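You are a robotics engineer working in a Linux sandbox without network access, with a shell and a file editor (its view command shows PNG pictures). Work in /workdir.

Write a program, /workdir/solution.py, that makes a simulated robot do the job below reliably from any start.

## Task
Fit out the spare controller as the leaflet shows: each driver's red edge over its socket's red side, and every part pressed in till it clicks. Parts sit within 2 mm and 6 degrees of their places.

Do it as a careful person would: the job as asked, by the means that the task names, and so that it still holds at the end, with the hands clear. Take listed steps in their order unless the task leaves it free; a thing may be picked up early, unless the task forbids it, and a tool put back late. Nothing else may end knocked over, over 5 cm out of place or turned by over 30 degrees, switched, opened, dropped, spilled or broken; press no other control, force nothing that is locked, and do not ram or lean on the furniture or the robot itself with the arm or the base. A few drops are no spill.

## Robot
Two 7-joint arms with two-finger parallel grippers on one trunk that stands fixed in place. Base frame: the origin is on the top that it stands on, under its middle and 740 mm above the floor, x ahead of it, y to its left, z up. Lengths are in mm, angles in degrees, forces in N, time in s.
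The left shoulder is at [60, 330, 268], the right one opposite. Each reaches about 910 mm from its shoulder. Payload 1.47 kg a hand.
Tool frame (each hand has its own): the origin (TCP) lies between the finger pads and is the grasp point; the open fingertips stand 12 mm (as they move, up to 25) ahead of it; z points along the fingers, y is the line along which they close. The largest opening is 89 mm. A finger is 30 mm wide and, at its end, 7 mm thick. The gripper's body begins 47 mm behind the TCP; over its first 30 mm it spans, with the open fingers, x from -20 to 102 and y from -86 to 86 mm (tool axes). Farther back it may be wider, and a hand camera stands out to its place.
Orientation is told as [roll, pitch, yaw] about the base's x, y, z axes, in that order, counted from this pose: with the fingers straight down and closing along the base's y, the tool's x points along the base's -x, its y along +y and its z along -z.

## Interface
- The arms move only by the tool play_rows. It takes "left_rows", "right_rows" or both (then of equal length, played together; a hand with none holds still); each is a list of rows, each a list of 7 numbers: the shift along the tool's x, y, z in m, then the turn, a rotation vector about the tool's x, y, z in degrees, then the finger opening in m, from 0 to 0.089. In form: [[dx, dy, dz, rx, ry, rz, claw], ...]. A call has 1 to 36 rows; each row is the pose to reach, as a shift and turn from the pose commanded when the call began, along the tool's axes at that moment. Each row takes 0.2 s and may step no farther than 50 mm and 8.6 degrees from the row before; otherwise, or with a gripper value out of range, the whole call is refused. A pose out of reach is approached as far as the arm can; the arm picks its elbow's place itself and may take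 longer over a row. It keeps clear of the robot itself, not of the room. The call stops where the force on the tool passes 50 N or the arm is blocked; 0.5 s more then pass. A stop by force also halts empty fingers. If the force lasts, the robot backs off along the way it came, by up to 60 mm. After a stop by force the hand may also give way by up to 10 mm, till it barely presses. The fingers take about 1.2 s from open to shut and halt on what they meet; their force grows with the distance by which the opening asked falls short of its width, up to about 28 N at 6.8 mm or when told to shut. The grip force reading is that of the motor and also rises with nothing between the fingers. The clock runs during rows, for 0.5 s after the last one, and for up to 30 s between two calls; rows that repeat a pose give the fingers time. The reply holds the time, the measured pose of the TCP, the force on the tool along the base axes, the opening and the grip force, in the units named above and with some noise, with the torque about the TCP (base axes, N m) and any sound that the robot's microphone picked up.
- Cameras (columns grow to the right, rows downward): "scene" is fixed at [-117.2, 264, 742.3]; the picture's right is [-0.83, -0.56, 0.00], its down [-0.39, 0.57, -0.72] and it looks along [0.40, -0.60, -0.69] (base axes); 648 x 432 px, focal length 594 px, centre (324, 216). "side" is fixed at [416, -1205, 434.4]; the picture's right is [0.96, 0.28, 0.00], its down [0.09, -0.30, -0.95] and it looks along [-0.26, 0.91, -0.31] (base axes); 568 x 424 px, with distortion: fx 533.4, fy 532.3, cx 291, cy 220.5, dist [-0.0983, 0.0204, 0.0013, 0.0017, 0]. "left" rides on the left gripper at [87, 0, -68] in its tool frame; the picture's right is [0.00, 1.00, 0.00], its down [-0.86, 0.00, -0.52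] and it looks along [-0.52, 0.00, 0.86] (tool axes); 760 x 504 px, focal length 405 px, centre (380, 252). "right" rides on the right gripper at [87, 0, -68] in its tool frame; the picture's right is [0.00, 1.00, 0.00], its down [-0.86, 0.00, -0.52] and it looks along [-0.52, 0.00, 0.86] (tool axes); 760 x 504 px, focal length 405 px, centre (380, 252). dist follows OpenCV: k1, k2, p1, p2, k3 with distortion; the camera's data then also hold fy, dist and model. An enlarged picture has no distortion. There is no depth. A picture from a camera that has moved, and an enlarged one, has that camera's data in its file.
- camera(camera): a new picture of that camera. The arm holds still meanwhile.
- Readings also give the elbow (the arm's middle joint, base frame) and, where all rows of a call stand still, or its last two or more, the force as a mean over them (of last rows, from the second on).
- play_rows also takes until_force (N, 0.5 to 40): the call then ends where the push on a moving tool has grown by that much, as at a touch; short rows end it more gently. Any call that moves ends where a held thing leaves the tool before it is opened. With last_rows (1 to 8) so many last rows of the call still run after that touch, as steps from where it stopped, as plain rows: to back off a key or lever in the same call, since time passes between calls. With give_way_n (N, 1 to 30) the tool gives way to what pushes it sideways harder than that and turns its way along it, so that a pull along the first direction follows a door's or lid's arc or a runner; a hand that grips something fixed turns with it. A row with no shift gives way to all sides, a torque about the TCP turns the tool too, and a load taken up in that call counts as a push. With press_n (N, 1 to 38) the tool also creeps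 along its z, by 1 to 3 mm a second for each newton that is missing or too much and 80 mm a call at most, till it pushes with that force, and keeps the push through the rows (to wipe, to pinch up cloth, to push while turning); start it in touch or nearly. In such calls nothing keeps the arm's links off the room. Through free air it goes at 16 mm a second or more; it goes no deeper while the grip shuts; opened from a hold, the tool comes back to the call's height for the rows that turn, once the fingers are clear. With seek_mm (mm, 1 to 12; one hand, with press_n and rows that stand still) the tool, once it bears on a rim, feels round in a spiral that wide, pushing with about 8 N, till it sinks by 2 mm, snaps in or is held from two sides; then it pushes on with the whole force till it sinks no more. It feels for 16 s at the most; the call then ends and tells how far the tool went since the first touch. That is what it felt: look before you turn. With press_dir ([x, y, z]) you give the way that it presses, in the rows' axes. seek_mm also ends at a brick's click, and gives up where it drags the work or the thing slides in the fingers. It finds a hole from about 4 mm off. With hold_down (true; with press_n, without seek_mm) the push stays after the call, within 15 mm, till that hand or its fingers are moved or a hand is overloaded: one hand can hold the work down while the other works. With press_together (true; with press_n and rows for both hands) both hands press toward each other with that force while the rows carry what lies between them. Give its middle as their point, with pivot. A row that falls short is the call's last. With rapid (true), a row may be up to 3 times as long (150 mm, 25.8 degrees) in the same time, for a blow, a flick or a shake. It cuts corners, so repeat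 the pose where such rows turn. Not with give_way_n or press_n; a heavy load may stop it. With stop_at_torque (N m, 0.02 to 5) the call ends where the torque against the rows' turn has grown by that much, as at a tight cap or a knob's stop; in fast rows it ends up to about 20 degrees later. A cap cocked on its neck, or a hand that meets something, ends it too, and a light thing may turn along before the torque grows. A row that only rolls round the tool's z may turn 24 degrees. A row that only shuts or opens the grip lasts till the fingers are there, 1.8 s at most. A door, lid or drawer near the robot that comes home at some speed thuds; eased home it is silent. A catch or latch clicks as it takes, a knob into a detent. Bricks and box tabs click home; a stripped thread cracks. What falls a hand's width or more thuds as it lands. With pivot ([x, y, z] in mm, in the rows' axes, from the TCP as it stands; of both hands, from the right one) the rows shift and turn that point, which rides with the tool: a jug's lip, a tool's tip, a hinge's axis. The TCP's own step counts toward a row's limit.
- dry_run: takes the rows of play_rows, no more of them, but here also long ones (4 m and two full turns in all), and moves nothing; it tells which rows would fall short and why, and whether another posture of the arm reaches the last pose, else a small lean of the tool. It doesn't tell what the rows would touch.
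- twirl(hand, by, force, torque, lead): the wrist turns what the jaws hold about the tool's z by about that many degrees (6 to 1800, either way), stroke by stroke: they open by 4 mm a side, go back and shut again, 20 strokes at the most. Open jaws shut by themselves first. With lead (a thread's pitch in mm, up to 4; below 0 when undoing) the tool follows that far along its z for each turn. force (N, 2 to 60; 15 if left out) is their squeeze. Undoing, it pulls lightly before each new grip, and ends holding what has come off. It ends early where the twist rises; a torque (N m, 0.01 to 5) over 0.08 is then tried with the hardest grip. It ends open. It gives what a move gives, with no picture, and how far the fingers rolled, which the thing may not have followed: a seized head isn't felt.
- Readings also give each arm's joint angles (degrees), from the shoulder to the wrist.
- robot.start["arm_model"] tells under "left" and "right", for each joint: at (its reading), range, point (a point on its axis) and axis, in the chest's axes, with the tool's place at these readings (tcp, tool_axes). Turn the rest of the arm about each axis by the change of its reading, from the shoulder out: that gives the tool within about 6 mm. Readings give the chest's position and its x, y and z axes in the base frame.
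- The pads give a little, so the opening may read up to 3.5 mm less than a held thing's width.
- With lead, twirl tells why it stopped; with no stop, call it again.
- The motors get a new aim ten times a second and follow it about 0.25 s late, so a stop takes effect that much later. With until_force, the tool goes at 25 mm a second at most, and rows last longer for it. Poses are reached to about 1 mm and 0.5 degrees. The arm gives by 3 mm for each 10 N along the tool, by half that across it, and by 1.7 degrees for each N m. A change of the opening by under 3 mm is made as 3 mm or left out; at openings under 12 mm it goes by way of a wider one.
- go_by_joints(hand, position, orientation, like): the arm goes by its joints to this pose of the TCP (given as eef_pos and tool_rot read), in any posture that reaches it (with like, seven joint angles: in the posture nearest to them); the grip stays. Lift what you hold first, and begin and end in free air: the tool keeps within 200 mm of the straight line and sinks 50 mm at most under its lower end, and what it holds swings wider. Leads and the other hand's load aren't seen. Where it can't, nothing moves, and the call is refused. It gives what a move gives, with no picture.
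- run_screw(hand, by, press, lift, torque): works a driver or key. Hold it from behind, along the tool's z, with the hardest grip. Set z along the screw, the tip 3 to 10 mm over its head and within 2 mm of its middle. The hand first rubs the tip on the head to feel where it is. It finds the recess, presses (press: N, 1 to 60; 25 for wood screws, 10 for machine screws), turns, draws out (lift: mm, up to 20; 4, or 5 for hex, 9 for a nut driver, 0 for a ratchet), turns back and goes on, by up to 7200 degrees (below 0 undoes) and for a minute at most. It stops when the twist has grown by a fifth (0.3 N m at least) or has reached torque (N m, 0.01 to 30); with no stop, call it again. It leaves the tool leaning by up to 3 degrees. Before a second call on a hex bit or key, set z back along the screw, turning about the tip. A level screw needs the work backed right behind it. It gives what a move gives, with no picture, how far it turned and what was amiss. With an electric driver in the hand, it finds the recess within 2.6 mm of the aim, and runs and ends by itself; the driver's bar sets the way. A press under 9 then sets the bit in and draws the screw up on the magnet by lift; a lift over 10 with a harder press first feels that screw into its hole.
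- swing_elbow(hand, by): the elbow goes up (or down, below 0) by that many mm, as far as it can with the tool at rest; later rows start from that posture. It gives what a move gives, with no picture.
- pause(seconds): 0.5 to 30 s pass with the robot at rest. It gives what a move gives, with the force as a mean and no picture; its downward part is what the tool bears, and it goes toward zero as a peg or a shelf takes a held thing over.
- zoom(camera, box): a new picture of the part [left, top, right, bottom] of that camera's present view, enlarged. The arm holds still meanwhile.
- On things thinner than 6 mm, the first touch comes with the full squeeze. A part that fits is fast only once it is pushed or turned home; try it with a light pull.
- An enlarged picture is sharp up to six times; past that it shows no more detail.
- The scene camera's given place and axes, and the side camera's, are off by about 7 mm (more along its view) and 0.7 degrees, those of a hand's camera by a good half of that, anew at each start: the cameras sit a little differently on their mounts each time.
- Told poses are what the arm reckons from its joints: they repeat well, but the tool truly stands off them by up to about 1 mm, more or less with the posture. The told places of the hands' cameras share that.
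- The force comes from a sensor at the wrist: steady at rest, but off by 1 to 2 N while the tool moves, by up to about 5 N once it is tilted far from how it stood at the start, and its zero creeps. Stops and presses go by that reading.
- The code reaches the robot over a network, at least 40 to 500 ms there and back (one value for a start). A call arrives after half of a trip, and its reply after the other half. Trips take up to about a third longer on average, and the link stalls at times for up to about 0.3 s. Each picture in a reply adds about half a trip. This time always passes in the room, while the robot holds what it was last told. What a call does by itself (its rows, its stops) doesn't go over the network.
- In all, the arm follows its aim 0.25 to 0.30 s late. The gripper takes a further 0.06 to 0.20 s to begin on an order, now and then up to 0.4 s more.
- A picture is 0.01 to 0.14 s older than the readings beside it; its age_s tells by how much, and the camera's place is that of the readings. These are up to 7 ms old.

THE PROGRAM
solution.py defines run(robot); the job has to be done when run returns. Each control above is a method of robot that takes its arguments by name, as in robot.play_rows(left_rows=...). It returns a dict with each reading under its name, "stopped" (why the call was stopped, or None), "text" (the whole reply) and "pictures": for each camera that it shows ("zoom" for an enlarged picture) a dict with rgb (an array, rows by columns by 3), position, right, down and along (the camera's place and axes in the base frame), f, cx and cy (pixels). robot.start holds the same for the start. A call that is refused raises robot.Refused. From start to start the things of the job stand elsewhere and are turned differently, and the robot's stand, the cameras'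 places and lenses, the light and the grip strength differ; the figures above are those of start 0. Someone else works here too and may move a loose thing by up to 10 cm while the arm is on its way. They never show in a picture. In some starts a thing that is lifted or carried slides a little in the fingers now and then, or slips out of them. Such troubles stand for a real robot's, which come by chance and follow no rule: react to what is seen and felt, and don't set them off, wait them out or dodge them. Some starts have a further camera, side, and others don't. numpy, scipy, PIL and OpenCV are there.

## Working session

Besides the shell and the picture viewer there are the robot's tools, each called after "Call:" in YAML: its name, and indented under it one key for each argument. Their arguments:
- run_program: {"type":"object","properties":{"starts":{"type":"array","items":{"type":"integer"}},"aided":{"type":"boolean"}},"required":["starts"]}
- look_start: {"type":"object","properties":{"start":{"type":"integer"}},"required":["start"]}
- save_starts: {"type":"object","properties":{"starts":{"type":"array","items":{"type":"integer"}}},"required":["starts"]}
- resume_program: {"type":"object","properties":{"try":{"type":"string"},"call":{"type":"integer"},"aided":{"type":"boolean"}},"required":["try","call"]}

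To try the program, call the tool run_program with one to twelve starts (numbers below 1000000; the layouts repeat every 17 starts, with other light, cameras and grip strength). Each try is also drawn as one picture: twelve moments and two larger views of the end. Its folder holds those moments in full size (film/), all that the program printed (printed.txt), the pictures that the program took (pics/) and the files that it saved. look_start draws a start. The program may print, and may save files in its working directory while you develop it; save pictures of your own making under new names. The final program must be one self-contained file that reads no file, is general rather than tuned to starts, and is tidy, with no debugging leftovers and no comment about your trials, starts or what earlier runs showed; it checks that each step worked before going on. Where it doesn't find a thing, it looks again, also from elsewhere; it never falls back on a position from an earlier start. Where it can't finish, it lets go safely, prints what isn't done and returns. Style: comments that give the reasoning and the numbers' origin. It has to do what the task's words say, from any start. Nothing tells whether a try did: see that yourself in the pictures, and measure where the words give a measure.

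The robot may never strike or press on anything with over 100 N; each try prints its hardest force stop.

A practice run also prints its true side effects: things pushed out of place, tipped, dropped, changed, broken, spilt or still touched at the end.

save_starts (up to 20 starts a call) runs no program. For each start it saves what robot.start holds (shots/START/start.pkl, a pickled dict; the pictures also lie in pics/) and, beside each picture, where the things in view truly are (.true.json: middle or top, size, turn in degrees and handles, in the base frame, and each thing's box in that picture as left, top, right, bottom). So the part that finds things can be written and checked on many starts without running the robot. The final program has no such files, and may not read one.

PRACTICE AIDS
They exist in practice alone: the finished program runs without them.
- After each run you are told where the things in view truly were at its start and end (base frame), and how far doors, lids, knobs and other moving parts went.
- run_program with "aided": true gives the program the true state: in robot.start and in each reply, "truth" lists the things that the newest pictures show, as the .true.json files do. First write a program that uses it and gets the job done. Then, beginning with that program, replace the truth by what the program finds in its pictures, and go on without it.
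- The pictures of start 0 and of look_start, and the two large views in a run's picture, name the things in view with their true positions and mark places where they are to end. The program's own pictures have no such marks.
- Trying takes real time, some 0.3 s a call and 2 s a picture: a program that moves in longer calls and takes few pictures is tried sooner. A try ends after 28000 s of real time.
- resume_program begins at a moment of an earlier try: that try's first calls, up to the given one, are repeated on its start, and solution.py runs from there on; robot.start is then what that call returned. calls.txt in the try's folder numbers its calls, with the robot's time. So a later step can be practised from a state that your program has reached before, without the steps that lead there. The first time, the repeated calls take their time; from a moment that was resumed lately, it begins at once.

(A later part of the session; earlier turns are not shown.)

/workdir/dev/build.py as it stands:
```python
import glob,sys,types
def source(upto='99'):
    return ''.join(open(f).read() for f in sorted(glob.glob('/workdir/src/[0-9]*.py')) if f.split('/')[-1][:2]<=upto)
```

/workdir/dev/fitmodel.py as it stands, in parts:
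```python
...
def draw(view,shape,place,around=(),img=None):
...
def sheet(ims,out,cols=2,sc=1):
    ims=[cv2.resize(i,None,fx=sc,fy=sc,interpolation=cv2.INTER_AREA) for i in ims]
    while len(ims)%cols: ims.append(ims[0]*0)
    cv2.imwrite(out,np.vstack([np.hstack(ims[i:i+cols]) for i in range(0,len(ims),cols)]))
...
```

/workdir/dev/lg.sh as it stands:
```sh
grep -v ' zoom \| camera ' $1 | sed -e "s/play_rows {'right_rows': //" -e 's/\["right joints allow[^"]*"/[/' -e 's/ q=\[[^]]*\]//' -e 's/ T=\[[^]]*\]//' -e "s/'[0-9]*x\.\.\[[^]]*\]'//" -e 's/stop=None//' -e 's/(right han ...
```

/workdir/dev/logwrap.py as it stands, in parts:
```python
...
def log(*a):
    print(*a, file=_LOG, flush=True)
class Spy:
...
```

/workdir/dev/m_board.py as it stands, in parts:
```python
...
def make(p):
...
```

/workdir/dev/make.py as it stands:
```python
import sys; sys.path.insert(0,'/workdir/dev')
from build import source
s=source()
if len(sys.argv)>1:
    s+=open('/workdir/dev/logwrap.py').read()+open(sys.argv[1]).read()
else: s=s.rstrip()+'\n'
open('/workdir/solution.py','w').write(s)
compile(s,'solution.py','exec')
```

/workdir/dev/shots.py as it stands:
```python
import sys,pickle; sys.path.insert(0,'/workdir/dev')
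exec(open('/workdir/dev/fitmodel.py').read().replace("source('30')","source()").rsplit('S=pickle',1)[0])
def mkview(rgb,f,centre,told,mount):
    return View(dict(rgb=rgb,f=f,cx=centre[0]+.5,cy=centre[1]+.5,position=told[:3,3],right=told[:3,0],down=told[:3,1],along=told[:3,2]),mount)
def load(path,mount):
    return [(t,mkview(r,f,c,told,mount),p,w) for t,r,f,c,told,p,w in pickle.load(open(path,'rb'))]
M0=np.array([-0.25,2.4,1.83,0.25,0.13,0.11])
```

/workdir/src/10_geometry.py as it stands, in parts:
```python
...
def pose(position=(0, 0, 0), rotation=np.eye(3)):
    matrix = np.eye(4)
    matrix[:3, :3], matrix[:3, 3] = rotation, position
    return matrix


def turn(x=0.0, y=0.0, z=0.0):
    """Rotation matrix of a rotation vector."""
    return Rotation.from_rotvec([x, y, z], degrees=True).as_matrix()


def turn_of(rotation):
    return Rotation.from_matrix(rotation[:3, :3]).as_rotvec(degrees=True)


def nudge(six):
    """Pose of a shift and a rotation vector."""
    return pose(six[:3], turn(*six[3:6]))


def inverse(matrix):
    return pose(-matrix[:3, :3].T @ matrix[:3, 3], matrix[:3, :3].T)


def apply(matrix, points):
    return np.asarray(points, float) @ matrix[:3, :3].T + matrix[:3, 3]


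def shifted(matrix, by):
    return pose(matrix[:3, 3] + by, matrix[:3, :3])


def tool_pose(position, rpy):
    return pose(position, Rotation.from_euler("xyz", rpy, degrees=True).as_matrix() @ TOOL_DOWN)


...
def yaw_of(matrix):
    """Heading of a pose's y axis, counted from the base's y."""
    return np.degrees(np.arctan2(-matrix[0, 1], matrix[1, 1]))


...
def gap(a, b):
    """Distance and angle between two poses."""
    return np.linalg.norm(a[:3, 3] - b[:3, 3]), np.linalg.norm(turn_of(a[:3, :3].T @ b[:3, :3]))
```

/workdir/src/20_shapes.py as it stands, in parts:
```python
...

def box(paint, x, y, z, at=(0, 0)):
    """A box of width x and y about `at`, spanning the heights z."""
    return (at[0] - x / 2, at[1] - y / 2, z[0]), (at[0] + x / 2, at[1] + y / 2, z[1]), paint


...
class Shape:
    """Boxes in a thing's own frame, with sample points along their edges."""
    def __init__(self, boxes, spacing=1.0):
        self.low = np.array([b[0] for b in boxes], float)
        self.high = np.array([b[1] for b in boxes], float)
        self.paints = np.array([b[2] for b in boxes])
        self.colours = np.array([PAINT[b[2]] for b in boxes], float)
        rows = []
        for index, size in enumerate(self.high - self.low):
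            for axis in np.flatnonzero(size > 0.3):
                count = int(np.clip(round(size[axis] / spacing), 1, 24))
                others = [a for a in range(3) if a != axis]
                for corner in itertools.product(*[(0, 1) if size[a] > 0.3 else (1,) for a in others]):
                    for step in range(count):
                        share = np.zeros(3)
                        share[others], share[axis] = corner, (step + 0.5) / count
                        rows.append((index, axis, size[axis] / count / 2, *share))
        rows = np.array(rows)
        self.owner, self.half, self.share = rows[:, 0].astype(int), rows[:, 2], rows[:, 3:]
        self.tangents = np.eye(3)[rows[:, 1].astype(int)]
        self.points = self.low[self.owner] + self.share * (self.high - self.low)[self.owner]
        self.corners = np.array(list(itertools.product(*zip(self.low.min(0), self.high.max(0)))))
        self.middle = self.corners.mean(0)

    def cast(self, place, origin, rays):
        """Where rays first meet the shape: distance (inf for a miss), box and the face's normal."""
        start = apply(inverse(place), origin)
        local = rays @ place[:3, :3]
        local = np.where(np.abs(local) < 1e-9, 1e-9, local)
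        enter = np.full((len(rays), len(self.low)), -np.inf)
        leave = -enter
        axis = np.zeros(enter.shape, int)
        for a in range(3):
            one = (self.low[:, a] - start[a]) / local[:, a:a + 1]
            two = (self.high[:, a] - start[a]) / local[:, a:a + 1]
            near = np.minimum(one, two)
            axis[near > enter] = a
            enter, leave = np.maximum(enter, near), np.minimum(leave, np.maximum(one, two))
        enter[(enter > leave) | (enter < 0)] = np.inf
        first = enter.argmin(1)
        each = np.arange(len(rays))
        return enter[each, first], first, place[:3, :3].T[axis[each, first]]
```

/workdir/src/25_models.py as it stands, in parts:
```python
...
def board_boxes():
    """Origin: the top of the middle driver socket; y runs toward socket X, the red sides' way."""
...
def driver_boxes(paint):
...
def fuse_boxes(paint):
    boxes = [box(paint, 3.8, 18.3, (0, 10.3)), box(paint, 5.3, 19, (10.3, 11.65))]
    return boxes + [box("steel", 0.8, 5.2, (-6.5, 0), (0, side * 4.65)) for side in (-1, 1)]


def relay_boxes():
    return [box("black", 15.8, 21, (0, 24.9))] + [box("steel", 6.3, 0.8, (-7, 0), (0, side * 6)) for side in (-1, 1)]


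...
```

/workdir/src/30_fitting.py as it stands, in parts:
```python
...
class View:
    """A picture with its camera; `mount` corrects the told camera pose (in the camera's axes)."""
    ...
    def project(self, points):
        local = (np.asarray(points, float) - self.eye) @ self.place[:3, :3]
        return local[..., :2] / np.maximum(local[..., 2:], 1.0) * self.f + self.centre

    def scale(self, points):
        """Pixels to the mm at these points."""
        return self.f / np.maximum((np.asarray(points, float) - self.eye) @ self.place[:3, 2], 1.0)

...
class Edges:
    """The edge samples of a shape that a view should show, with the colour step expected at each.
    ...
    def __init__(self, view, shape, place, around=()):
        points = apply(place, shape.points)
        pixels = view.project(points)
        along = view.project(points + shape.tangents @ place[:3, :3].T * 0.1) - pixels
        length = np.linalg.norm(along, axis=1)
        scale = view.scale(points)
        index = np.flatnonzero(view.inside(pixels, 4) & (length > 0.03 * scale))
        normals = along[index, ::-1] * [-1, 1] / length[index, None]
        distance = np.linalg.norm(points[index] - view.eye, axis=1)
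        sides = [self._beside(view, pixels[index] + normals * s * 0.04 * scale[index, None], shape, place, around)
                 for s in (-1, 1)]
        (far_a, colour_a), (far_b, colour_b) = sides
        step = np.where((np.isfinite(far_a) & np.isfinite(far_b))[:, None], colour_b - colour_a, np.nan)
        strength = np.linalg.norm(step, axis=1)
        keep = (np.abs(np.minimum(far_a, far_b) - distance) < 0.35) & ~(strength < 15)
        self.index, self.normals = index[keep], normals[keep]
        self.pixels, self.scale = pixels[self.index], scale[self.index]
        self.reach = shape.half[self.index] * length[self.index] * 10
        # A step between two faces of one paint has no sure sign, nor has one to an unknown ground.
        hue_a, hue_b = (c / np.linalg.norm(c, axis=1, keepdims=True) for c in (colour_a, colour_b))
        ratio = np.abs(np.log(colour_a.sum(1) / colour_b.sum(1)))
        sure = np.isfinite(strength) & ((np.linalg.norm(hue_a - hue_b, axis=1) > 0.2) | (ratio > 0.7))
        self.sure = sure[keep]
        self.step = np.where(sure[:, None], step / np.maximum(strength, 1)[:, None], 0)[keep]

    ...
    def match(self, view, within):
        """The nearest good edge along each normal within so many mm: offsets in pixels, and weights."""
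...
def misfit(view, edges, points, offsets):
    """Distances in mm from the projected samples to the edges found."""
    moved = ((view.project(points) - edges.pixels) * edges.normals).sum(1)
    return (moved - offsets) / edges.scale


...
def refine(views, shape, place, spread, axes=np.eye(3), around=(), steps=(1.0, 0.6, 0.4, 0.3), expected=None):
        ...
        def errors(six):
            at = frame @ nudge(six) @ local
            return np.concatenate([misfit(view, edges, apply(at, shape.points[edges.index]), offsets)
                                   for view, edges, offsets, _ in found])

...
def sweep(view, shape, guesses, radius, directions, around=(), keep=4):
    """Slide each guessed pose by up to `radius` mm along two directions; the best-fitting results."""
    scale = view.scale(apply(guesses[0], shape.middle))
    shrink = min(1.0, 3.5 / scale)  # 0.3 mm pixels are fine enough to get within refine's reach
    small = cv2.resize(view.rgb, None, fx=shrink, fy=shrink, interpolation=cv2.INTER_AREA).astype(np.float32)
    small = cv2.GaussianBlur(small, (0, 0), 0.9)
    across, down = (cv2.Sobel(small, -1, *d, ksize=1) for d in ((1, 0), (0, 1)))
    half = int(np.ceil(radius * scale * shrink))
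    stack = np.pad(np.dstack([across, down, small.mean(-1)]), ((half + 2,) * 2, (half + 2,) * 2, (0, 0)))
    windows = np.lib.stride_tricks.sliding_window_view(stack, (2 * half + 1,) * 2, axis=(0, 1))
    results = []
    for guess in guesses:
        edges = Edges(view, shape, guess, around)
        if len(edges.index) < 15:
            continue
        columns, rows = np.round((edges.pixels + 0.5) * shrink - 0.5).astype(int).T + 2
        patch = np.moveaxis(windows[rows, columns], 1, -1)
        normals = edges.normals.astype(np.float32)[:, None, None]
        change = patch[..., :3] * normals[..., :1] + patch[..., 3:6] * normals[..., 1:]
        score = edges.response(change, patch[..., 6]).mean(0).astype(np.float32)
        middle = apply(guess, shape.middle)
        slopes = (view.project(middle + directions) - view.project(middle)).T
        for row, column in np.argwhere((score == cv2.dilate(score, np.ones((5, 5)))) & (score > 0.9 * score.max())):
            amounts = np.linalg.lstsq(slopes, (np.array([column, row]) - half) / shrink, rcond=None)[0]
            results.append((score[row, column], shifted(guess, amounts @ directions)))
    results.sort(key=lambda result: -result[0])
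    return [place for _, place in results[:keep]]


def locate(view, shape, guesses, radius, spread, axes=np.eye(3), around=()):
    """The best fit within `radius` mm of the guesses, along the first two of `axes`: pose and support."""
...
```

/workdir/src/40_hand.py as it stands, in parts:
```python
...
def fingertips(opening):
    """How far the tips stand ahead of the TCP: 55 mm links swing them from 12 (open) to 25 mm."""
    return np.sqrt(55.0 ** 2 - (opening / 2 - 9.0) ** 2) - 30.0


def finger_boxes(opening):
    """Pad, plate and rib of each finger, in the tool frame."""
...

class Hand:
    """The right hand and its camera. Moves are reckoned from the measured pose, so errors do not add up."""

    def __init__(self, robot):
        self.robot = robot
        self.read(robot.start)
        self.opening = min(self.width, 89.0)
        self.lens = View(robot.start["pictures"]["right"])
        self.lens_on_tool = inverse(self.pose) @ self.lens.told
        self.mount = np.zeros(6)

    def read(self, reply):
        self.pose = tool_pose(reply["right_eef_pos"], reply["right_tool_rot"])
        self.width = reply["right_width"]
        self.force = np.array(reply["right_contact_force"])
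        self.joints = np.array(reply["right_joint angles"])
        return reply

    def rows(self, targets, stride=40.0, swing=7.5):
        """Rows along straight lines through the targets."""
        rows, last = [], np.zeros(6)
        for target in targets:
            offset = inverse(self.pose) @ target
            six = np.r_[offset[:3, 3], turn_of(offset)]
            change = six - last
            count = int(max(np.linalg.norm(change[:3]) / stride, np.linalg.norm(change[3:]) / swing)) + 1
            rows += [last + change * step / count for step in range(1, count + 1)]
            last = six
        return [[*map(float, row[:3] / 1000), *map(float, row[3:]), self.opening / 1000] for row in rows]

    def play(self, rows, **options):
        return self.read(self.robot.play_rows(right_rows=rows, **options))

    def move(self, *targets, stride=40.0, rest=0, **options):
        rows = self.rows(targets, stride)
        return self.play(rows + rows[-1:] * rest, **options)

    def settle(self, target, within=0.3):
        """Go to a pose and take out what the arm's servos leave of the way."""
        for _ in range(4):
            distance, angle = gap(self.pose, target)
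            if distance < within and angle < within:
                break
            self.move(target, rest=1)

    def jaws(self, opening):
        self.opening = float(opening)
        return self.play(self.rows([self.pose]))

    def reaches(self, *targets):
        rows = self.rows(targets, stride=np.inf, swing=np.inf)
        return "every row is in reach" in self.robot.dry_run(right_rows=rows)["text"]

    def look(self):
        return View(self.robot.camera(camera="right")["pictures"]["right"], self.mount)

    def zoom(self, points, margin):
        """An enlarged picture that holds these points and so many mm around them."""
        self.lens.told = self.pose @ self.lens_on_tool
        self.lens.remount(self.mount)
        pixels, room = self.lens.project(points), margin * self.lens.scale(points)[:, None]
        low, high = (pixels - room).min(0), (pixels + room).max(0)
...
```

View /workdir/pics/a.png

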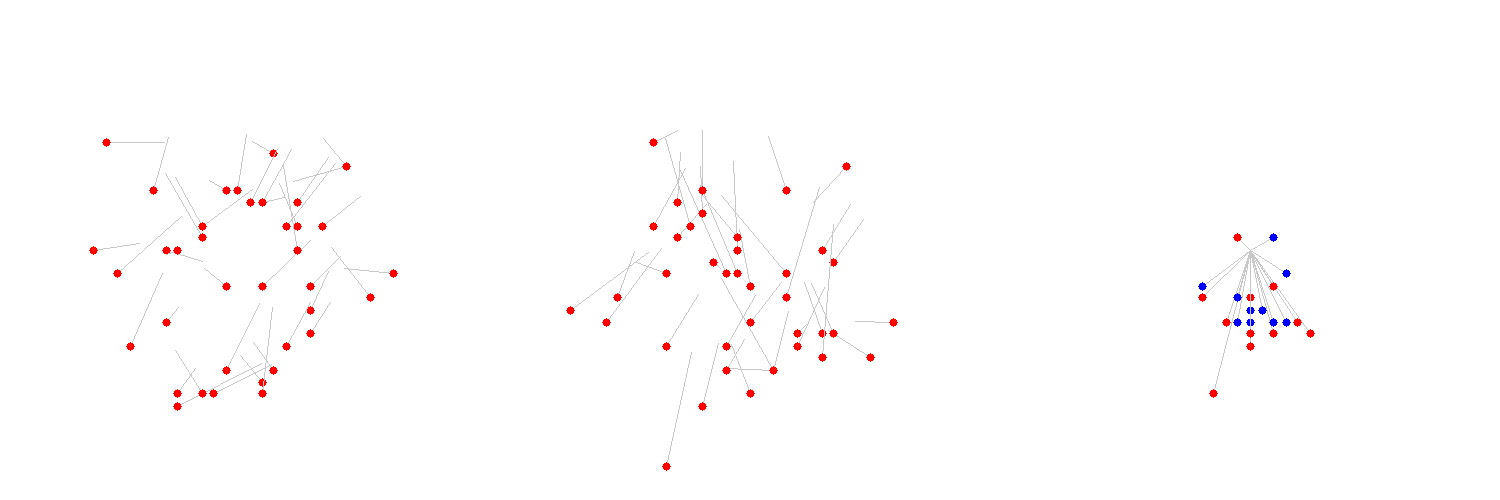

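```bash
cd /workdir
python3 - <<'E'
s=open('src/40_hand.py').read()
a=s.index('class Hand:'); b=s.index('    def look(self)')
s=s[:a]+'''class Hand:
    """The right hand and its camera.

    Each arrival scatters by about 0.25 mm and 0.25 degrees round the commanded pose. So moves start from
    the commanded pose (`aim`); chasing the measured one (`pose`) would add one scatter to the next."""

    def __init__(self, robot):
        self.robot = robot
        self.read(robot.start)
        self.aim, self.opening = self.pose, min(self.width, 89.0)
        self.lens = View(robot.start["pictures"]["right"])
        self.lens_on_tool = inverse(self.pose) @ self.lens.told
        self.mount = np.zeros(6)

    def read(self, reply):
        self.pose = tool_pose(reply["right_eef_pos"], reply["right_tool_rot"])
        self.width = reply["right_width"]
        self.force = np.array(reply["right_contact_force"])
        return reply

    def rows(self, targets, stride, swing=7.5):
        """Rows along straight lines through the targets."""
        rows, last = [], np.zeros(6)
        for target in targets:
            offset = inverse(self.aim) @ target
            six = np.r_[offset[:3, 3], turn_of(offset)]
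            change = six - last
            count = int(max(np.linalg.norm(change[:3]) / stride, np.linalg.norm(change[3:]) / swing)) + 1
            rows += [last + change * step / count for step in range(1, count + 1)]
            last = six
        return [[*map(float, row[:3] / 1000), *map(float, row[3:]), self.opening / 1000] for row in rows]

    def move(self, *targets, stride=40.0, rest=0, **options):
        rows = self.rows(targets, stride)
        reply = self.read(self.robot.play_rows(right_rows=rows + rows[-1:] * rest, **options))
        self.aim = targets[-1]
        distance, angle = gap(self.aim, self.pose)
        if reply["stopped"] or distance > 2.5:
            self.aim = shifted(self.aim, self.pose[:3, 3] - self.aim[:3, 3])
        else:
            self.aim = shifted(self.aim, 0.25 * (self.pose[:3, 3] - self.aim[:3, 3]))  # wears off a steady offset
        if angle > 1.0:
            self.aim = pose(self.aim[:3, 3], self.pose[:3, :3])
        return reply

    def jaws(self, opening):
        self.opening = float(opening)
        return self.move(self.aim)

    def reaches(self, *targets):
        rows = self.rows(targets, stride=np.inf, swing=np.inf)
        return "every row is in reach" in self.robot.dry_run(right_rows=rows)["text"]

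'''+s[b:]
open('src/40_hand.py','w').write(s)
s=open('src/25_models.py').read()
s=s.replace('box("black", 15.8, 21, (0, 24.9))','box("black", 15.6, 21.7, (0.3, 24.7))')
open('src/25_models.py','w').write(s)
E
cat > dev/x5.py <<'E'
def run(robot):
    robot=Spy(robot); h=Hand(robot); h.mount=np.array([-0.25,2.4,1.83,0.25,0.13,0.11])+[.4,0,0,0,0,0]; shots=[]
    def Z(tag,pts,m):
        v=h.zoom(np.array(pts,float).reshape(-1,3),m); shots.append((tag,v,h.pose.copy(),h.width)); return v
    h.move(tool_pose([260,-330,330],[0,0,0]))
    h.read(robot.go_by_joints(hand='right',position=[260,-330,330],orientation=[0,0,180],like=[95,-30,-80,150,125,-45,-110])); h.aim=h.pose
    G=tool_pose([0,0,0],[0,0,180])
    BOARD=Shape(board_boxes()); B=pose([275.2,-306.5,20.2])
    ST=Shape([box('stand',400,400,(-1,12))]),pose([280,-470,0])
    for name,sh,at,yaw,w,bite,legs,seat,off,miss in [('driver',Shape(driver_boxes('gold')),[189,-130,10],0,10,6,6,[0,-29,0],0,[1.1,0]),('red',Shape(fuse_boxes('red')),[283,-473,12.5],-18,19,3.5,6.5,[-56,62,.5],0,[1.3,0]),('yellow',Shape(fuse_boxes('yellow')),[239,-458,12.5],-18,19,3.5,6.5,[-56,-14,.5],-6,[0,-1.2]),('relay',Shape(relay_boxes()),[326,-487,12.5],-18,22,11,7,[-56,-54,.5],-6,[0,0])]:
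        log('=====',name)
        T=pose(at,turn(z=yaw)); grip=shifted(G,[off,0,bite+fingertips(w)]); A=[ST] if name!='driver' else []
        h.opening=w+14
        h.move(pose([h.pose[0,3],h.pose[1,3],130],h.aim[:3,:3]),shifted(T@grip,[0,0,70]),shifted(T@grip,[0,0,33]),rest=1)
        v=Z(name+'pick',apply(T,sh.corners),10)
        T,s=locate(v,sh,[T],4,[3,3,.3,.3,.3,3],around=A+[(Shape(finger_boxes(h.width),99),h.pose)]); log(name,T[:3,3],turn_of(T),s)
        T=pose(T[:3,3],turn(z=yaw_of(T))); grasp=T@grip
        h.move(shifted(grasp,[0,0,20])); h.move(grasp,stride=5,until_force=4)
        Z(name+'around',apply(T,sh.corners),10)
        h.jaws(0); Z(name+'gripped',apply(T,sh.corners),10)
        held=inverse(h.pose)@T
        h.move(shifted(grasp,[0,0,12]),stride=2,until_force=20); h.move(shifted(grasp,[0,0,55]),stride=10,rest=1); Z(name+'lifted',apply(h.pose@held,sh.corners),10)
        def measure(tag):
            nonlocal held,B
            goal=B@pose(seat)
            v=Z(name+tag,np.r_[apply(goal,sh.corners),apply(h.pose@held,sh.corners)],14)
            F=(Shape(finger_boxes(h.width),99),h.pose)
            T,s=locate(v,sh,[h.pose@held],2,[1.5,1.5,1.5,.3,1,.3],around=[F]); held=inverse(h.pose)@T
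            B,s2=locate(v,BOARD,[B],3,[2,2,2,.3,.3,.5],around=[F,(sh,T)])
            rel=inverse(B@pose(seat))@T
            log('  REL',rel[:3,3],turn_of(rel),round(s,2),round(s2,2),'held',held[:3,3],'B',B[:3,3],turn_of(B))
        at=lambda z: B@pose(seat)@pose([*miss,z])@inverse(held)
        h.move(at(65),at(legs+12),rest=1); measure('hover')
        h.move(at(legs+4),stride=4,rest=1); measure('hover')
        h.move(pose(at(2.5)[:3,3],h.aim[:3,:3]),stride=1,until_force=3,rest=1); measure('touch')
        h.move(h.aim,rest=2,press_n=10,seek_mm=3); h.aim=h.pose; measure('sought')
        for z in range(16):
            r=h.read(robot.play_rows(right_rows=[[0,0,.001,0,0,0,0]]*2))
            if h.force[2]>40 or 'heard' in r['text']: break
        h.aim=h.pose; measure('home')
        h.jaws(w+8); Z(name+'open',apply(B@pose(seat),sh.corners),14); h.move(shifted(h.pose,[0,0,35]),stride=10)
        Z(name+'seated',apply(B@pose(seat),sh.corners),14)
    h.jaws(89)
    for yaw in (180,215,250,145,110):
        h.move(tool_pose([250,-305,100],[0,0,yaw]),rest=1)
        for name,seat in (('driver',[0,-29,8]),('red',[-56,62,6]),('yellow',[-56,-14,6]),('relay',[-56,-54,12])):
            Z(name+'seated',apply(B,seat),30)
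        if yaw==250: h.move(tool_pose([250,-305,100],[0,0,180]))
    pickle.dump([(t,v.rgb,v.f,v.centre,v.told,p,w) for t,v,p,w in shots],open('shots.pkl','wb'))
import pickle
E
python3 dev/make.py dev/x5.py; sed -i 's/| cut/-e "s,; the commanded pose now lies.*,," | cut/' dev/lg.sh
```

```text
(no output)
```

Call:
run_program:
  starts: [0]

```text
start 0: the program ran to its end; ended at 212 s after 168 calls; force stops 0; side effects: none; picture: runs/014_start0/film.png
truly, at the start (base frame, mm): blue stepper driver middle [137.0, -131.0, 16.0], turned -90.0 degrees; blue stepper driver middle [188.0, -80.0, 16.0], turned -90.0 degrees; blue stepper driver middle [241.0, -130.0, 16.0], turned -90.0 degrees; gold stepper driver middle [189.0, -130.0, 16.0], turned -90.0 degrees; gold stepper driver middle [136.0, -81.0, 16.0], turned -90.0 degrees; red fuse middle [283.0, -473.0, 15.0], turned -108.0 degrees; blue fuse middle [195.0, -444.0, 15.0], turned -108.0 degrees; yellow fuse middle [239.0, -458.0, 15.0], turned -108.0 degrees; bed relay middle [326.0, -487.0, 22.0], turned -108.0 degrees; fan bridge middle [391.0, -396.0, 22.0], turned -91.0 degrees; carriage leaflet middle [549.0, 188.0, 133.0], turned -90.0 degrees; carriage wheel middle [230.0, -12.0, 17.0], turned -90.0 degrees; thumb nut middle [266.0, 160.0, 41.0], turned -90.0 degrees; wheel stand middle [230.0, -12.0, 9.0], turned -90.0 degrees; carriage wheel middle [266.0, 160.0, 19.0], turned -90.0 degrees; front plate middle [236.0, 188.0, 38.0], turned -90.0 degrees
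truly, at the end (base frame, mm): blue stepper driver middle [137.0, -131.0, 16.0], turned -90.0 degrees; blue stepper driver middle [188.0, -80.0, 16.0], turned -90.0 degrees; blue stepper driver middle [241.0, -130.0, 16.0], turned -90.0 degrees; gold stepper driver middle [277.0, -334.0, 26.0], turned -90.0 degrees; gold stepper driver middle [136.0, -81.0, 16.0], turned -90.0 degrees; red fuse middle [221.0, -243.0, 24.0], turned -90.0 degrees; blue fuse middle [195.0, -444.0, 15.0], turned -108.0 degrees; yellow fuse middle [221.0, -319.0, 24.0], turned -90.0 degrees; bed relay middle [221.0, -359.0, 31.0], turned -91.0 degrees; fan bridge middle [391.0, -396.0, 22.0], turned -91.0 degrees; fuse stand middle [261.0, -466.0, 7.0], turned -108.0 degrees; antistatic mat middle [188.0, -105.0, 2.0], turned -90.0 degrees; carriage leaflet middle [549.0, 188.0, 133.0], turned -90.0 degrees; carriage wheel middle [230.0, -12.0, 17.0], turned -90.0 degrees; wheel stand middle [230.0, -12.0, 9.0], turned -90.0 degrees; controller leaflet middle [576.0, -372.0, 133.0], turned -92.0 degrees
```

```bash
cd /workdir; sh dev/lg.sh runs/014_start0/log.txt 520 | grep -v 'g=0\.[0-9]  \[\]'
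```

```text
===== driver
driver [ 187.71 -132.79    9.97] [-0.03  0.1   0.2 ] 0.9150593165269346
#8 } t=21.2 p=[187.8, -133.1, 40.5] r=[0.1, 0.1, -179.7] F=[-0.1, -0.1, 0.1] w=9.9 g=27.6  []
#10 , 'until_force': 20} t=23.6 p=[187.6, -132.5, 52.5] r=[0.1, 0.1, -179.7] F=[-0.3, 0.0, 0.1] w=9.9 g=27.8  []
#11 } t=25.6 p=[187.5, -132.9, 96.5] r=[0.1, 0.1, -179.7] F=[-0.1, -0.1, -0.1] w=9.9 g=27.8  []
#13 } t=28.4 p=[276.0, -335.8, 68.6] r=[0.1, 0.0, -179.7] F=[0.2, -0.1, 0.0] w=9.9 g=28.1  []
  REL [ 1.85 -0.72 18.29] [ 0.24 -0.3   0.14] 0.75 0.87 held [ 0.96  0.05 30.45] B [ 274.96 -306.26   19.75] [-0.25  0.34  0.07]
#15 } t=30.6 p=[275.7, -334.9, 59.7] r=[0.4, -0.4, -179.7] F=[-0.1, 0.1, 0.2] w=9.9 g=28.3  []
  REL [ 1.05 -0.48  9.35] [-0.03  0.08  0.14] 0.72 0.87 held [ 0.41  0.57 30.68] B [ 274.76 -306.25   19.53] [-0.28  0.37  0.06]
#17 , 'until_force': 3} t=33.5 p=[275.5, -334.5, 55.1] r=[0.6, -0.5, -179.7] F=[-0.2, 0.0, 0.3] w=9.9 g=27.6 stop=stopped in row 8 FORCE
  REL [ 0.71 -0.09  4.58] [-0.22  0.22  0.13] 0.71 0.86 held [ 0.3   0.58 30.6 ] B [ 274.77 -306.34   19.78] [-0.3   0.37  0.07]
#19 , 'press_n': 10, 'seek_mm': 3} t=40.2 p=[275.2, -335.4, 52.1] r=[-0.8, -0.5, -179.7] F=[-0.8, 0.5, 1.3] w=9.9 g=28.1 stop=stopped in row 3 (right hand): it sank and bears again, or is held from two sides; the commanded pose is now the measured one [, 'the right tool went since the first touch: [0.1, -0.8, 0.2]', 'stopped in row 3 (right hand): it sank and bears again, or is held from two sides; the commanded pose is now the measured one']
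  REL [ 0.72 -0.54  1.81] [1.15 0.22 0.13] 0.73 0.86 held [ 0.66  0.69 30.48] B [ 274.84 -306.13   19.66] [-0.27  0.37  0.06]
#21 } t=41.9 p=[275.2, -335.7, 52.1] r=[-0.7, -0.5, -179.7] F=[-0.7, 0.3, 3.1] w=9.9 g=27.9  []
#22 } t=43.1 p=[275.2, -335.6, 52.0] r=[-0.7, -0.5, -179.8] F=[-1.5, 0.1, 6.3] w=9.9 g=27.9  []
#23 } t=44.2 p=[275.2, -335.6, 51.9] r=[-0.7, -0.5, -179.8] F=[-2.0, 0.0, 9.4] w=9.9 g=28.2  []
#24 } t=45.4 p=[275.2, -335.6, 51.8] r=[-0.6, -0.5, -179.8] F=[-2.6, 0.0, 12.4] w=9.9 g=28.0  []
#25 } t=46.5 p=[274.8, -335.0, 50.9] r=[-0.5, -0.5, -179.7] F=[-3.7, 1.1, 12.9] w=9.9 g=28.3  [, 'heard: snap']
  REL [ 0.43 -0.35  0.6 ] [0.84 0.16 0.12] 0.74 0.86 held [ 0.89  0.78 30.3 ] B [ 274.96 -306.16   19.85] [-0.26  0.37  0.07]
===== red
red [ 280.7  -472.92   12.53] [ -0.02  -0.02 -18.36] 0.9146571111377629
#36 } t=58.0 p=[280.3, -473.1, 40.9] r=[-0.1, 0.1, 161.6] F=[0.1, 0.0, 0.1] w=19.2 g=28.1  []
#38 , 'until_force': 20} t=60.5 p=[280.8, -472.7, 53.4] r=[-0.1, 0.1, 161.6] F=[0.0, 0.1, 0.0] w=19.2 g=28.3  []
#39 } t=62.5 p=[280.9, -472.7, 96.1] r=[-0.1, 0.1, 161.6] F=[-0.1, 0.1, -0.1] w=19.2 g=27.9  []
#41 } t=65.3 p=[220.4, -243.8, 67.4] r=[0.2, -0.3, 179.9] F=[0.0, 0.1, 0.1] w=19.2 g=28.9  []
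  REL [ 0.72  0.83 18.43] [-0.   -0.52 -0.02] 0.74 0.9 held [ 0.22  0.2  28.48] B [ 275.58 -307.07   19.94] [-0.29  0.38 -0.04]
#43 } t=67.0 p=[221.5, -244.9, 59.8] r=[0.0, -1.0, 179.9] F=[0.1, -0.1, 0.1] w=19.2 g=28.0  []
  REL [ 1.91  0.06 10.85] [ 0.22 -0.97 -0.01] 0.78 0.92 held [ 0.59  0.12 28.68] B [ 275.54 -307.2    19.72] [-0.3   0.4  -0.06]
#45 , 'until_force': 3} t=69.3 p=[221.2, -245.2, 56.4] r=[0.0, -1.0, 179.9] F=[-0.2, 0.3, -0.9] w=19.2 g=27.3 stop=stopped in row 7 FORCE
  REL [ 1.05 -0.47  7.01] [ 0.18 -0.85 -0.07] 0.72 0.94 held [-0.2   0.45 29.05] B [ 275.36 -307.24   19.78] [-0.3   0.41 -0.02]
#47 , 'press_n': 10, 'seek_mm': 3} t=79.5 p=[217.7, -245.2, 49.5] r=[-0.4, 0.9, -179.3] F=[-0.2, 0.4, -0.2] w=19.2 g=27.7 stop=stopped in row 3 (right hand): it sank and bears again, or is held from two sides; the commanded pose is now the measured one [, 'the right tool went since the first touch: [-3.6, -0.4, -5.2]', 'heard: snap', 'stopped in row 3 (right hand): it sank and bears again, or is held from two sides; the commanded pose is now the measured one']
  REL [-1.96 -0.17  0.18] [ 0.61 -2.77  0.74] 0.4 0.78 held [-0.46  0.48 28.96] B [ 275.6  -307.36   19.8 ] [-0.33  0.4  -0.05]
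#49 } t=81.0 p=[217.7, -245.2, 49.5] r=[-0.4, 1.0, -179.3] F=[-0.1, -0.3, 3.4] w=19.2 g=27.4  []
#50 } t=82.2 p=[217.7, -245.2, 49.5] r=[-0.3, 0.9, -179.3] F=[-0.8, -0.8, 6.9] w=19.2 g=27.8  []
#51 } t=83.3 p=[217.7, -245.2, 49.5] r=[-0.3, 0.9, -179.3] F=[-1.6, -1.0, 10.4] w=19.2 g=28.1  []
#52 } t=84.5 p=[217.7, -245.1, 49.5] r=[-0.2, 0.9, -179.3] F=[-2.1, -1.3, 13.8] w=19.2 g=27.8  []
#53 } t=85.6 p=[217.8, -245.0, 49.4] r=[-0.2, 0.9, -179.3] F=[-2.6, -1.4, 16.9] w=19.2 g=28.1  []
#54 } t=86.7 p=[217.9, -244.9, 49.2] r=[-0.2, 0.9, -179.3] F=[-3.0, -1.9, 20.2] w=19.2 g=27.6  []
#55 } t=87.9 p=[218.4, -245.0, 48.6] r=[-0.2, 1.0, -179.3] F=[-2.4, -2.8, 22.2] w=19.2 g=28.0  []
#56 } t=89.0 p=[218.6, -245.0, 48.2] r=[-0.3, 1.1, -179.3] F=[-1.7, -2.2, 22.9] w=19.2 g=27.4  []
#57 } t=90.2 p=[219.0, -245.0, 47.2] r=[-0.2, 1.1, -179.3] F=[-1.1, -2.4, 23.4] w=18.9 g=27.7  []
#58 } t=91.3 p=[219.1, -244.9, 46.1] r=[-0.2, 1.1, -179.3] F=[-1.3, -2.1, 23.6] w=18.9 g=26.9  []
#59 } t=92.5 p=[219.1, -244.9, 46.1] r=[-0.2, 1.1, -179.3] F=[-1.3, -2.1, 23.7] w=18.9 g=27.4  []
#60 } t=93.6 p=[219.1, -244.8, 46.1] r=[0.0, 1.1, -179.3] F=[-0.9, -4.1, 27.1] w=18.9 g=28.7  []
#61 } t=94.7 p=[219.1, -244.8, 46.1] r=[0.1, 1.1, -179.3] F=[-1.4, -4.5, 30.8] w=18.9 g=27.9  []
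#62 } t=95.9 p=[219.1, -244.7, 46.0] r=[0.1, 1.1, -179.3] F=[-1.9, -4.7, 34.2] w=18.9 g=27.9  []
#63 } t=97.0 p=[219.2, -244.7, 46.0] r=[0.2, 1.0, -179.4] F=[-2.5, -4.9, 37.5] w=18.9 g=27.7  []
#64 } t=98.2 p=[219.2, -244.7, 46.0] r=[0.2, 1.0, -179.4] F=[-3.2, -5.4, 41.2] w=18.9 g=27.9  []
  REL [-3.32  1.97 -2.8 ] [-0.01 -2.98  0.59] 0.41 0.65 held [-3.37 -1.63 28.45] B [ 275.63 -307.17   19.75] [-0.33  0.4  -0.02]
===== yellow
yellow [ 237.11 -458.34   12.52] [ -0.02  -0.04 -18.27] 0.8275527767925605
#75 } t=109.9 p=[231.5, -456.3, 40.4] r=[-0.5, -0.4, 161.9] F=[0.0, 0.1, 0.1] w=19.2 g=28.3  []
#77 , 'until_force': 20} t=112.4 p=[231.7, -456.2, 52.4] r=[-0.6, -0.4, 161.9] F=[-0.2, 0.2, -0.2] w=19.2 g=28.1  []
#78 } t=114.3 p=[231.4, -457.1, 95.3] r=[-0.5, -0.3, 161.9] F=[0.0, 0.2, 0.0] w=19.2 g=27.8  []
#80 } t=116.8 p=[212.6, -322.3, 68.4] r=[-0.9, -0.9, -179.7] F=[0.0, 0.0, 0.1] w=19.2 g=27.7  []
  REL [ 0.82 -1.2  21.31] [ 0.71 -0.08  0.04] 0.65 0.9 held [ 7.82 -0.34 26.73] B [ 274.98 -306.34   19.25] [-0.31  0.43  0.09]
#82 } t=118.8 p=[211.4, -322.2, 58.0] r=[-0.9, -0.9, -179.6] F=[-0.2, 0.0, 0.2] w=19.2 g=28.0  []
  REL [-0.42 -1.07 11.43] [ 0.69 -0.07  0.12] 0.68 0.88 held [ 7.72 -0.3  26.27] B [ 275.   -306.36   19.15] [-0.33  0.46  0.09]
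#84 , 'until_force': 3} t=120.9 p=[212.0, -322.1, 55.9] r=[-0.9, -0.9, -179.7] F=[0.0, 0.1, 0.5] w=19.2 g=27.7 stop=stopped in row 6 FORCE
  REL [ 0.48 -0.99  9.27] [ 0.68 -0.27  0.02] 0.69 0.89 held [ 8.12 -0.28 26.15] B [ 275.12 -306.37   19.31] [-0.33  0.48  0.07]
#86 , 'press_n': 10, 'seek_mm': 3} t=127.1 p=[213.0, -320.8, 49.6] r=[-0.8, -0.3, -179.7] F=[-0.1, -0.1, 0.7] w=18.9 g=27.8 stop=stopped in row 3 (right hand): it sank and bears again, or is held from two sides; the commanded pose is now the measured one [, 'the right tool went since the first touch: [0.9, 1.4, -6.2]', 'heard: snap', 'stopped in row 3 (right hand): it sank and bears again, or is held from two sides; the commanded pose is now the measured one']
  REL [ 1.99 -0.39  3.45] [ 0.56 -0.99 -0.01] 0.56 0.87 held [ 8.37  0.42 25.83] B [ 275.19 -306.37   19.24] [-0.32  0.48  0.09]
#88 } t=128.6 p=[213.0, -320.9, 49.6] r=[-0.8, -0.3, -179.7] F=[-0.7, -0.2, 3.7] w=18.9 g=28.2  []
#89 } t=129.8 p=[213.0, -320.8, 49.6] r=[-0.8, -0.3, -179.7] F=[-1.4, -0.4, 7.1] w=19.2 g=27.7  []
#90 } t=130.9 p=[213.0, -320.8, 49.2] r=[-0.8, -0.3, -179.7] F=[-2.1, -0.3, 9.2] w=19.2 g=28.0  []
#91 } t=132.1 p=[213.0, -320.8, 49.2] r=[-0.7, -0.3, -179.7] F=[-3.1, -0.2, 13.7] w=19.2 g=27.5  []
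#92 } t=133.2 p=[213.1, -320.7, 49.2] r=[-0.7, -0.3, -179.7] F=[-3.8, -0.2, 17.0] w=19.2 g=27.8  []
#93 } t=134.3 p=[213.1, -320.7, 49.2] r=[-0.7, -0.3, -179.7] F=[-3.6, -0.1, 17.0] w=19.2 g=27.8  []
#94 } t=135.5 p=[213.2, -320.6, 49.1] r=[-0.7, -0.3, -179.7] F=[-4.1, -0.4, 20.1] w=19.2 g=27.7  []
#95 } t=136.6 p=[213.7, -320.6, 48.6] r=[-0.7, -0.2, -179.7] F=[-4.0, -0.6, 21.9] w=18.9 g=28.4  []
#96 } t=137.7 p=[213.9, -320.5, 47.7] r=[-0.8, 0.0, -179.7] F=[-3.8, 0.9, 23.6] w=18.9 g=28.1  []
#97 } t=138.9 p=[214.0, -320.5, 46.9] r=[-0.6, 0.1, -179.7] F=[-2.7, -1.6, 23.8] w=18.9 g=27.9  []
#98 } t=140.0 p=[214.0, -320.4, 46.3] r=[-0.6, 0.1, -179.7] F=[-2.6, -1.9, 23.9] w=18.9 g=27.5  []
#99 } t=141.2 p=[214.0, -320.4, 46.0] r=[-0.5, 0.0, -179.7] F=[-3.3, -1.7, 26.2] w=18.9 g=27.5  []
#100 } t=142.3 p=[214.0, -320.3, 46.0] r=[-0.5, 0.0, -179.8] F=[-3.9, -1.5, 29.6] w=18.9 g=28.3  []
#101 } t=143.4 p=[214.0, -320.3, 46.0] r=[-0.4, 0.0, -179.8] F=[-4.6, -1.4, 33.1] w=18.9 g=27.7  []
#102 } t=144.6 p=[214.0, -320.3, 46.0] r=[-0.3, 0.0, -179.8] F=[-5.3, -1.4, 36.4] w=18.9 g=28.1  []
#103 } t=145.7 p=[214.0, -320.3, 46.0] r=[-0.3, 0.1, -179.8] F=[-6.1, -1.2, 39.8] w=18.9 g=27.9  []
  REL [0.51 2.24 0.54] [ 0.08 -1.4  -0.08] 0.58 0.89 held [ 5.76 -1.96 25.19] B [ 275.26 -306.38   19.26] [-0.33  0.47  0.06]
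===== relay
relay [ 324.65 -487.21   12.42] [  0.04  -0.07 -18.2 ] 0.7425430253759918
#114 } t=157.5 p=[318.5, -485.3, 48.2] r=[-0.1, -0.5, 161.8] F=[-0.1, 0.2, 0.1] w=22.1 g=27.8  []
#116 , 'until_force': 20} t=160.0 p=[319.3, -485.8, 60.8] r=[-0.1, -0.5, 161.8] F=[0.1, 0.2, -0.2] w=22.1 g=28.0  []
#117 } t=161.9 p=[319.0, -485.8, 103.7] r=[-0.1, -0.5, 161.8] F=[-0.1, 0.2, -0.1] w=22.1 g=27.7  []
#119 } t=164.6 p=[212.4, -360.2, 77.4] r=[-0.3, -1.4, 180.0] F=[0.0, 0.3, 0.0] w=22.1 g=28.0  []
  REL [-2.15 -0.36 19.81] [ 0.49  0.3  -0.19] 0.75 0.78 held [ 5.47  0.57 36.81] B [ 274.79 -306.18   19.33] [-0.3   0.54  0.15]
#121 } t=166.3 p=[214.0, -359.4, 69.7] r=[-0.2, -1.4, 180.0] F=[0.1, 0.1, 0.0] w=22.1 g=28.0  []
  REL [-0.83  0.49 12.06] [ 0.4   0.29 -0.22] 0.78 0.73 held [ 5.16  0.32 37.14] B [ 274.81 -305.99   19.07] [-0.3   0.54  0.16]
#123 , 'until_force': 3} t=168.9 p=[214.4, -359.9, 64.6] r=[-0.2, -1.4, -179.6] F=[0.1, -0.6, -0.3] w=22.1 g=27.8 stop=stopped in row 8 FORCE
  REL [-0.43  0.01  6.63] [0.42 0.36 0.2 ] 0.79 0.71 held [ 5.12  0.25 37.68] B [ 274.83 -305.91   18.86] [-0.29  0.55  0.13]
#125 , 'press_n': 10, 'seek_mm': 3} t=176.0 p=[213.7, -358.7, 62.1] r=[1.2, -1.1, 179.5] F=[0.2, -1.1, 1.1] w=22.1 g=27.5 stop=stopped in row 3 (right hand): it sank and bears again, or is held from two sides; the commanded pose is now the measured one [, 'the right tool went since the first touch: [-1.2, 1.1, -1.4]', 'stopped in row 3 (right hand): it sank and bears again, or is held from two sides; the commanded pose is now the measured one']
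  REL [-1.11  0.2   4.  ] [-0.99 -0.01 -0.69] 0.7 0.7 held [ 5.08  0.11 37.46] B [ 275.01 -305.75   19.22] [-0.3   0.57  0.1 ]
#127 } t=177.5 p=[213.8, -358.7, 62.1] r=[1.2, -1.1, 179.5] F=[-0.6, -0.3, 3.5] w=22.1 g=27.7  []
#128 } t=178.7 p=[213.8, -358.7, 62.1] r=[1.2, -1.1, 179.5] F=[-1.3, -0.2, 6.7] w=22.1 g=28.5  []
#129 } t=179.8 p=[213.8, -358.7, 62.1] r=[1.2, -1.2, 179.5] F=[-2.0, -0.2, 10.0] w=22.1 g=28.1  []
#130 } t=180.9 p=[213.9, -358.7, 61.8] r=[1.2, -1.1, 179.4] F=[-2.5, -0.1, 12.4] w=22.1 g=28.1  []
#131 } t=182.1 p=[213.9, -358.8, 61.3] r=[1.3, -1.1, 179.5] F=[-3.0, 0.0, 14.6] w=22.1 g=27.8  []
#132 } t=183.2 p=[213.9, -358.8, 61.2] r=[1.3, -1.2, 179.5] F=[-3.3, 0.1, 16.1] w=22.1 g=27.3  []
#133 } t=184.3 p=[213.9, -358.8, 60.8] r=[1.3, -1.2, 179.5] F=[-3.9, 0.3, 18.4] w=22.1 g=28.0  []
#134 } t=185.5 p=[213.9, -358.7, 60.3] r=[1.3, -1.2, 179.5] F=[-4.5, 0.5, 21.4] w=22.1 g=28.2  []
#135 } t=186.6 p=[213.9, -358.7, 60.2] r=[1.3, -1.2, 179.5] F=[-4.7, 0.6, 22.7] w=22.1 g=28.1  []
#136 } t=187.8 p=[213.9, -358.8, 57.6] r=[1.2, -1.1, 179.5] F=[-3.8, 1.2, 18.0] w=22.1 g=27.6  [, 'heard: snap']
  REL [-1.08  0.24 -0.59] [-1.    0.12 -0.71] 0.66 0.69 held [ 4.71  0.11 37.58] B [ 274.85 -305.85   19.2 ] [-0.3   0.56  0.12]
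```

```bash
cd /workdir
python3 - <<'E'
s=open('src/20_shapes.py').read()
s=s.replace('''def box(paint, x, y, z, at=(0, 0)):
    """A box of width x and y about `at`, spanning the heights z."""
    return (at[0] - x / 2, at[1] - y / 2, z[0]), (at[0] + x / 2, at[1] + y / 2, z[1]), paint
''','''def box(paint, x, y, z, at=(0, 0), radius=0.0):
    """A box of width x and y about `at`, spanning the heights z, its edges rounded by `radius`."""
    return (at[0] - x / 2, at[1] - y / 2, z[0]), (at[0] + x / 2, at[1] + y / 2, z[1]), paint, radius
''')
s=s.replace('''        rows = []
        for index, size in enumerate(self.high - self.low):
            for axis in np.flatnonzero(size > 0.3):
                count = int(np.clip(round(size[axis] / spacing), 1, 24))
''','''        self.radii = np.array([b[3] for b in boxes], float)
        rows = []
        for index, size in enumerate(self.high - self.low):
            for axis in np.flatnonzero(size > 0.3):
                straight = size[axis] - 2 * self.radii[index]
                count = int(np.clip(round(straight / spacing), 1, 24))
''')
s=s.replace('''                        share[others], share[axis] = corner, (step + 0.5) / count
                        rows.append((index, axis, size[axis] / count / 2, *share))
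''','''                        share[others] = corner
                        share[axis] = (self.radii[index] + (step + 0.5) * straight / count) / size[axis]
                        rows.append((index, axis, straight / count / 2, *share))
''')
s=s.replace('''    def cast(self''','''    def seen_from(self, eye, index):
        """Where these samples appear: a rounded edge shows inside its sharp one, by how much depends on the view."""
        tangents, points = self.tangents[index], self.points[index]
        outward, to_eye = (2 * self.share[index] - 1) * (1 - tangents), eye - points
        grazing = np.cross(tangents, to_eye)
        grazing *= np.sign((grazing * outward).sum(1, keepdims=True)) / np.linalg.norm(grazing, axis=1, keepdims=True)
        outline = (outward * to_eye > 0).sum(1, keepdims=True) == 1
        return points + self.radii[self.owner[index], None] * (np.where(outline, grazing, outward / 2 ** 0.5) - outward)

    def cast(self''')
open('src/20_shapes.py','w').write(s)
s=open('src/30_fitting.py').read()
s=s.replace('''        self.pixels, self.scale = pixels[self.index], scale[self.index]
''','''        self.points = shape.seen_from(apply(inverse(place), view.eye), self.index)
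        self.pixels, self.scale = view.project(apply(place, self.points)), scale[self.index]
''')
s=s.replace("apply(at, shape.points[edges.index])","apply(at, edges.points)")
s=s.replace("columns, rows = np.round((edges.pixels + 0.5) * shrink - 0.5).astype(int).T + 2","columns, rows = np.clip(np.round((edges.pixels + 0.5) * shrink - 0.5), 0, np.array(small.shape[1::-1]) - 1).astype(int).T + 2")
open('src/30_fitting.py','w').write(s)
E
cat > dev/m_seated.py <<'E'
exec(open('/workdir/dev/shots.py').read())
import copy
M=M0+[.4,0,0,0,0,0]
S=load('runs/014_start0/shots.pkl',M); BOARD=Shape(board_boxes())
def fit2(obs,make,par,fixed=(),steps=(.8,.6,.5,.4,.3,.3,.25),sig=(.5,.5,.5,.5,.5,.5)):
    "obs: (view, seat pose, around); one pose offset + dims"
    keys=[k for k in par if k not in fixed]; nk=len(keys); x=np.r_[[par[k] for k in keys],np.zeros(6)]; x0=x.copy(); sg=np.r_[[1]*nk,sig]
    for within in steps:
        un=lambda x:({**par,**dict(zip(keys,x))},nudge(x[nk:]))
        p,D=un(x); sh=Shape(make(p)); F=[]
        for v,T,A in obs:
            e=Edges(v,sh,T@D,A)
            if len(e.index): F.append((v,T,e,*e.match(v,within)))
        w=np.concatenate([f[4] for f in F])
        def err(x):
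            p,D=un(x); b=make(p); s=copy.copy(sh); s.low=np.array([q[0] for q in b]); s.high=np.array([q[1] for q in b]); s.radii=np.array([q[3] for q in b])
            s.points=s.low[s.owner]+s.share*(s.high-s.low)[s.owner]
            return np.concatenate([misfit(v,e,apply(T@D,s.seen_from(apply(inverse(T@D),v.eye),e.index)),o) for v,T,e,o,_ in F])
        r=err(x); J=np.array([(err(x+d)-r)/.001 for d in np.eye(len(x))*.001]).T; dx=0*x
        for _ in range(6):
            tr=w/(1+((r+J@dx)/(.25*within))**2)/.15**2
            dx=-np.linalg.solve(J.T@(J*tr[:,None])+np.diag(sg**-2.),J.T@(tr*r)+(x-x0)/sg**2)
        x=x+dx
    p,D=un(x); r=err(x); print('rms %.3f'%(np.median(abs(r[w>.2]))*1.48),'offset',x[nk:],{k:round(float(v),2) for k,v in p.items()})
    return p,Shape(make(p)),D
def fuse(p): return [box(COL,p['t'],p['l'],(p['z0'],p['h']),radius=p['r']),box(COL,p['ct'],p['cl'],(p['h']-.0,p['top']),radius=p['rc'])]
def relay(p): return [box('black',p['t'],p['l'],(p['z0'],p['top']),radius=p['r'])]
ims=[]
if __name__=='__main__':
  for COL,seat,mk,par,fixed in (('driver',[0,-29,0],lambda p:driver_boxes('gold'),{},()),('red',[-56,62,.5],fuse,dict(t=4,l=18.5,z0=0.2,h=10.3,ct=5.4,cl=19.2,top=12,r=.5,rc=.4),('z0',)),('yellow',[-56,-14,.5],fuse,dict(t=4,l=18.5,z0=0.2,h=10.3,ct=5.4,cl=19.2,top=12,r=.5,rc=.4),('z0',)),('relay',[-56,-54,.5],relay,dict(t=16,l=22.1,z0=0.2,top=25.2,r=1),('z0',))):
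    obs=[]
    for t,v,p,w in S:
        if t==COL+'seated':
            F=(Shape(finger_boxes(w),99),p)
            B,s=locate(v,BOARD,[pose([275.2,-306.3,19.8])],3,[2,2,2,.4,.4,.5],around=[F]); #print(t,B[:3,3],turn_of(B),s)
            obs.append((v,B@pose(seat),[F,(BOARD,B)]))
    p,sh,D=fit2(obs,mk,par,fixed)
    ims+=[draw(v,sh,T@D,A) for v,T,A in (obs[0],obs[2],obs[5])]
  sheet(ims[3:],'pics/a.png',3,.7)
E
python3 dev/m_seated.py
```

```text
rms 0.055 offset [ 0.02  0.03  0.07 -0.07 -0.04  0.01] {}
rms 0.032 offset [-0.02  0.09 -0.27 -0.17 -0.39  0.08] {'t': 4.23, 'l': 18.65, 'z0': 0.2, 'h': 10.91, 'ct': 5.39, 'cl': 19.24, 'top': 12.74, 'r': 0.61, 'rc': 0.36}
rms 0.028 offset [ 0.06 -0.   -0.11 -0.17  0.3   0.07] {'t': 4.25, 'l': 18.67, 'z0': 0.2, 'h': 10.77, 'ct': 5.37, 'cl': 19.24, 'top': 12.57, 'r': 0.48, 'rc': 0.19}
rms 0.047 offset [ 0.34  0.22  0.91 -1.03  0.58 -0.58] {'t': 15.73, 'l': 21.76, 'z0': 0.2, 'top': 24.94, 'r': 0.85}
```

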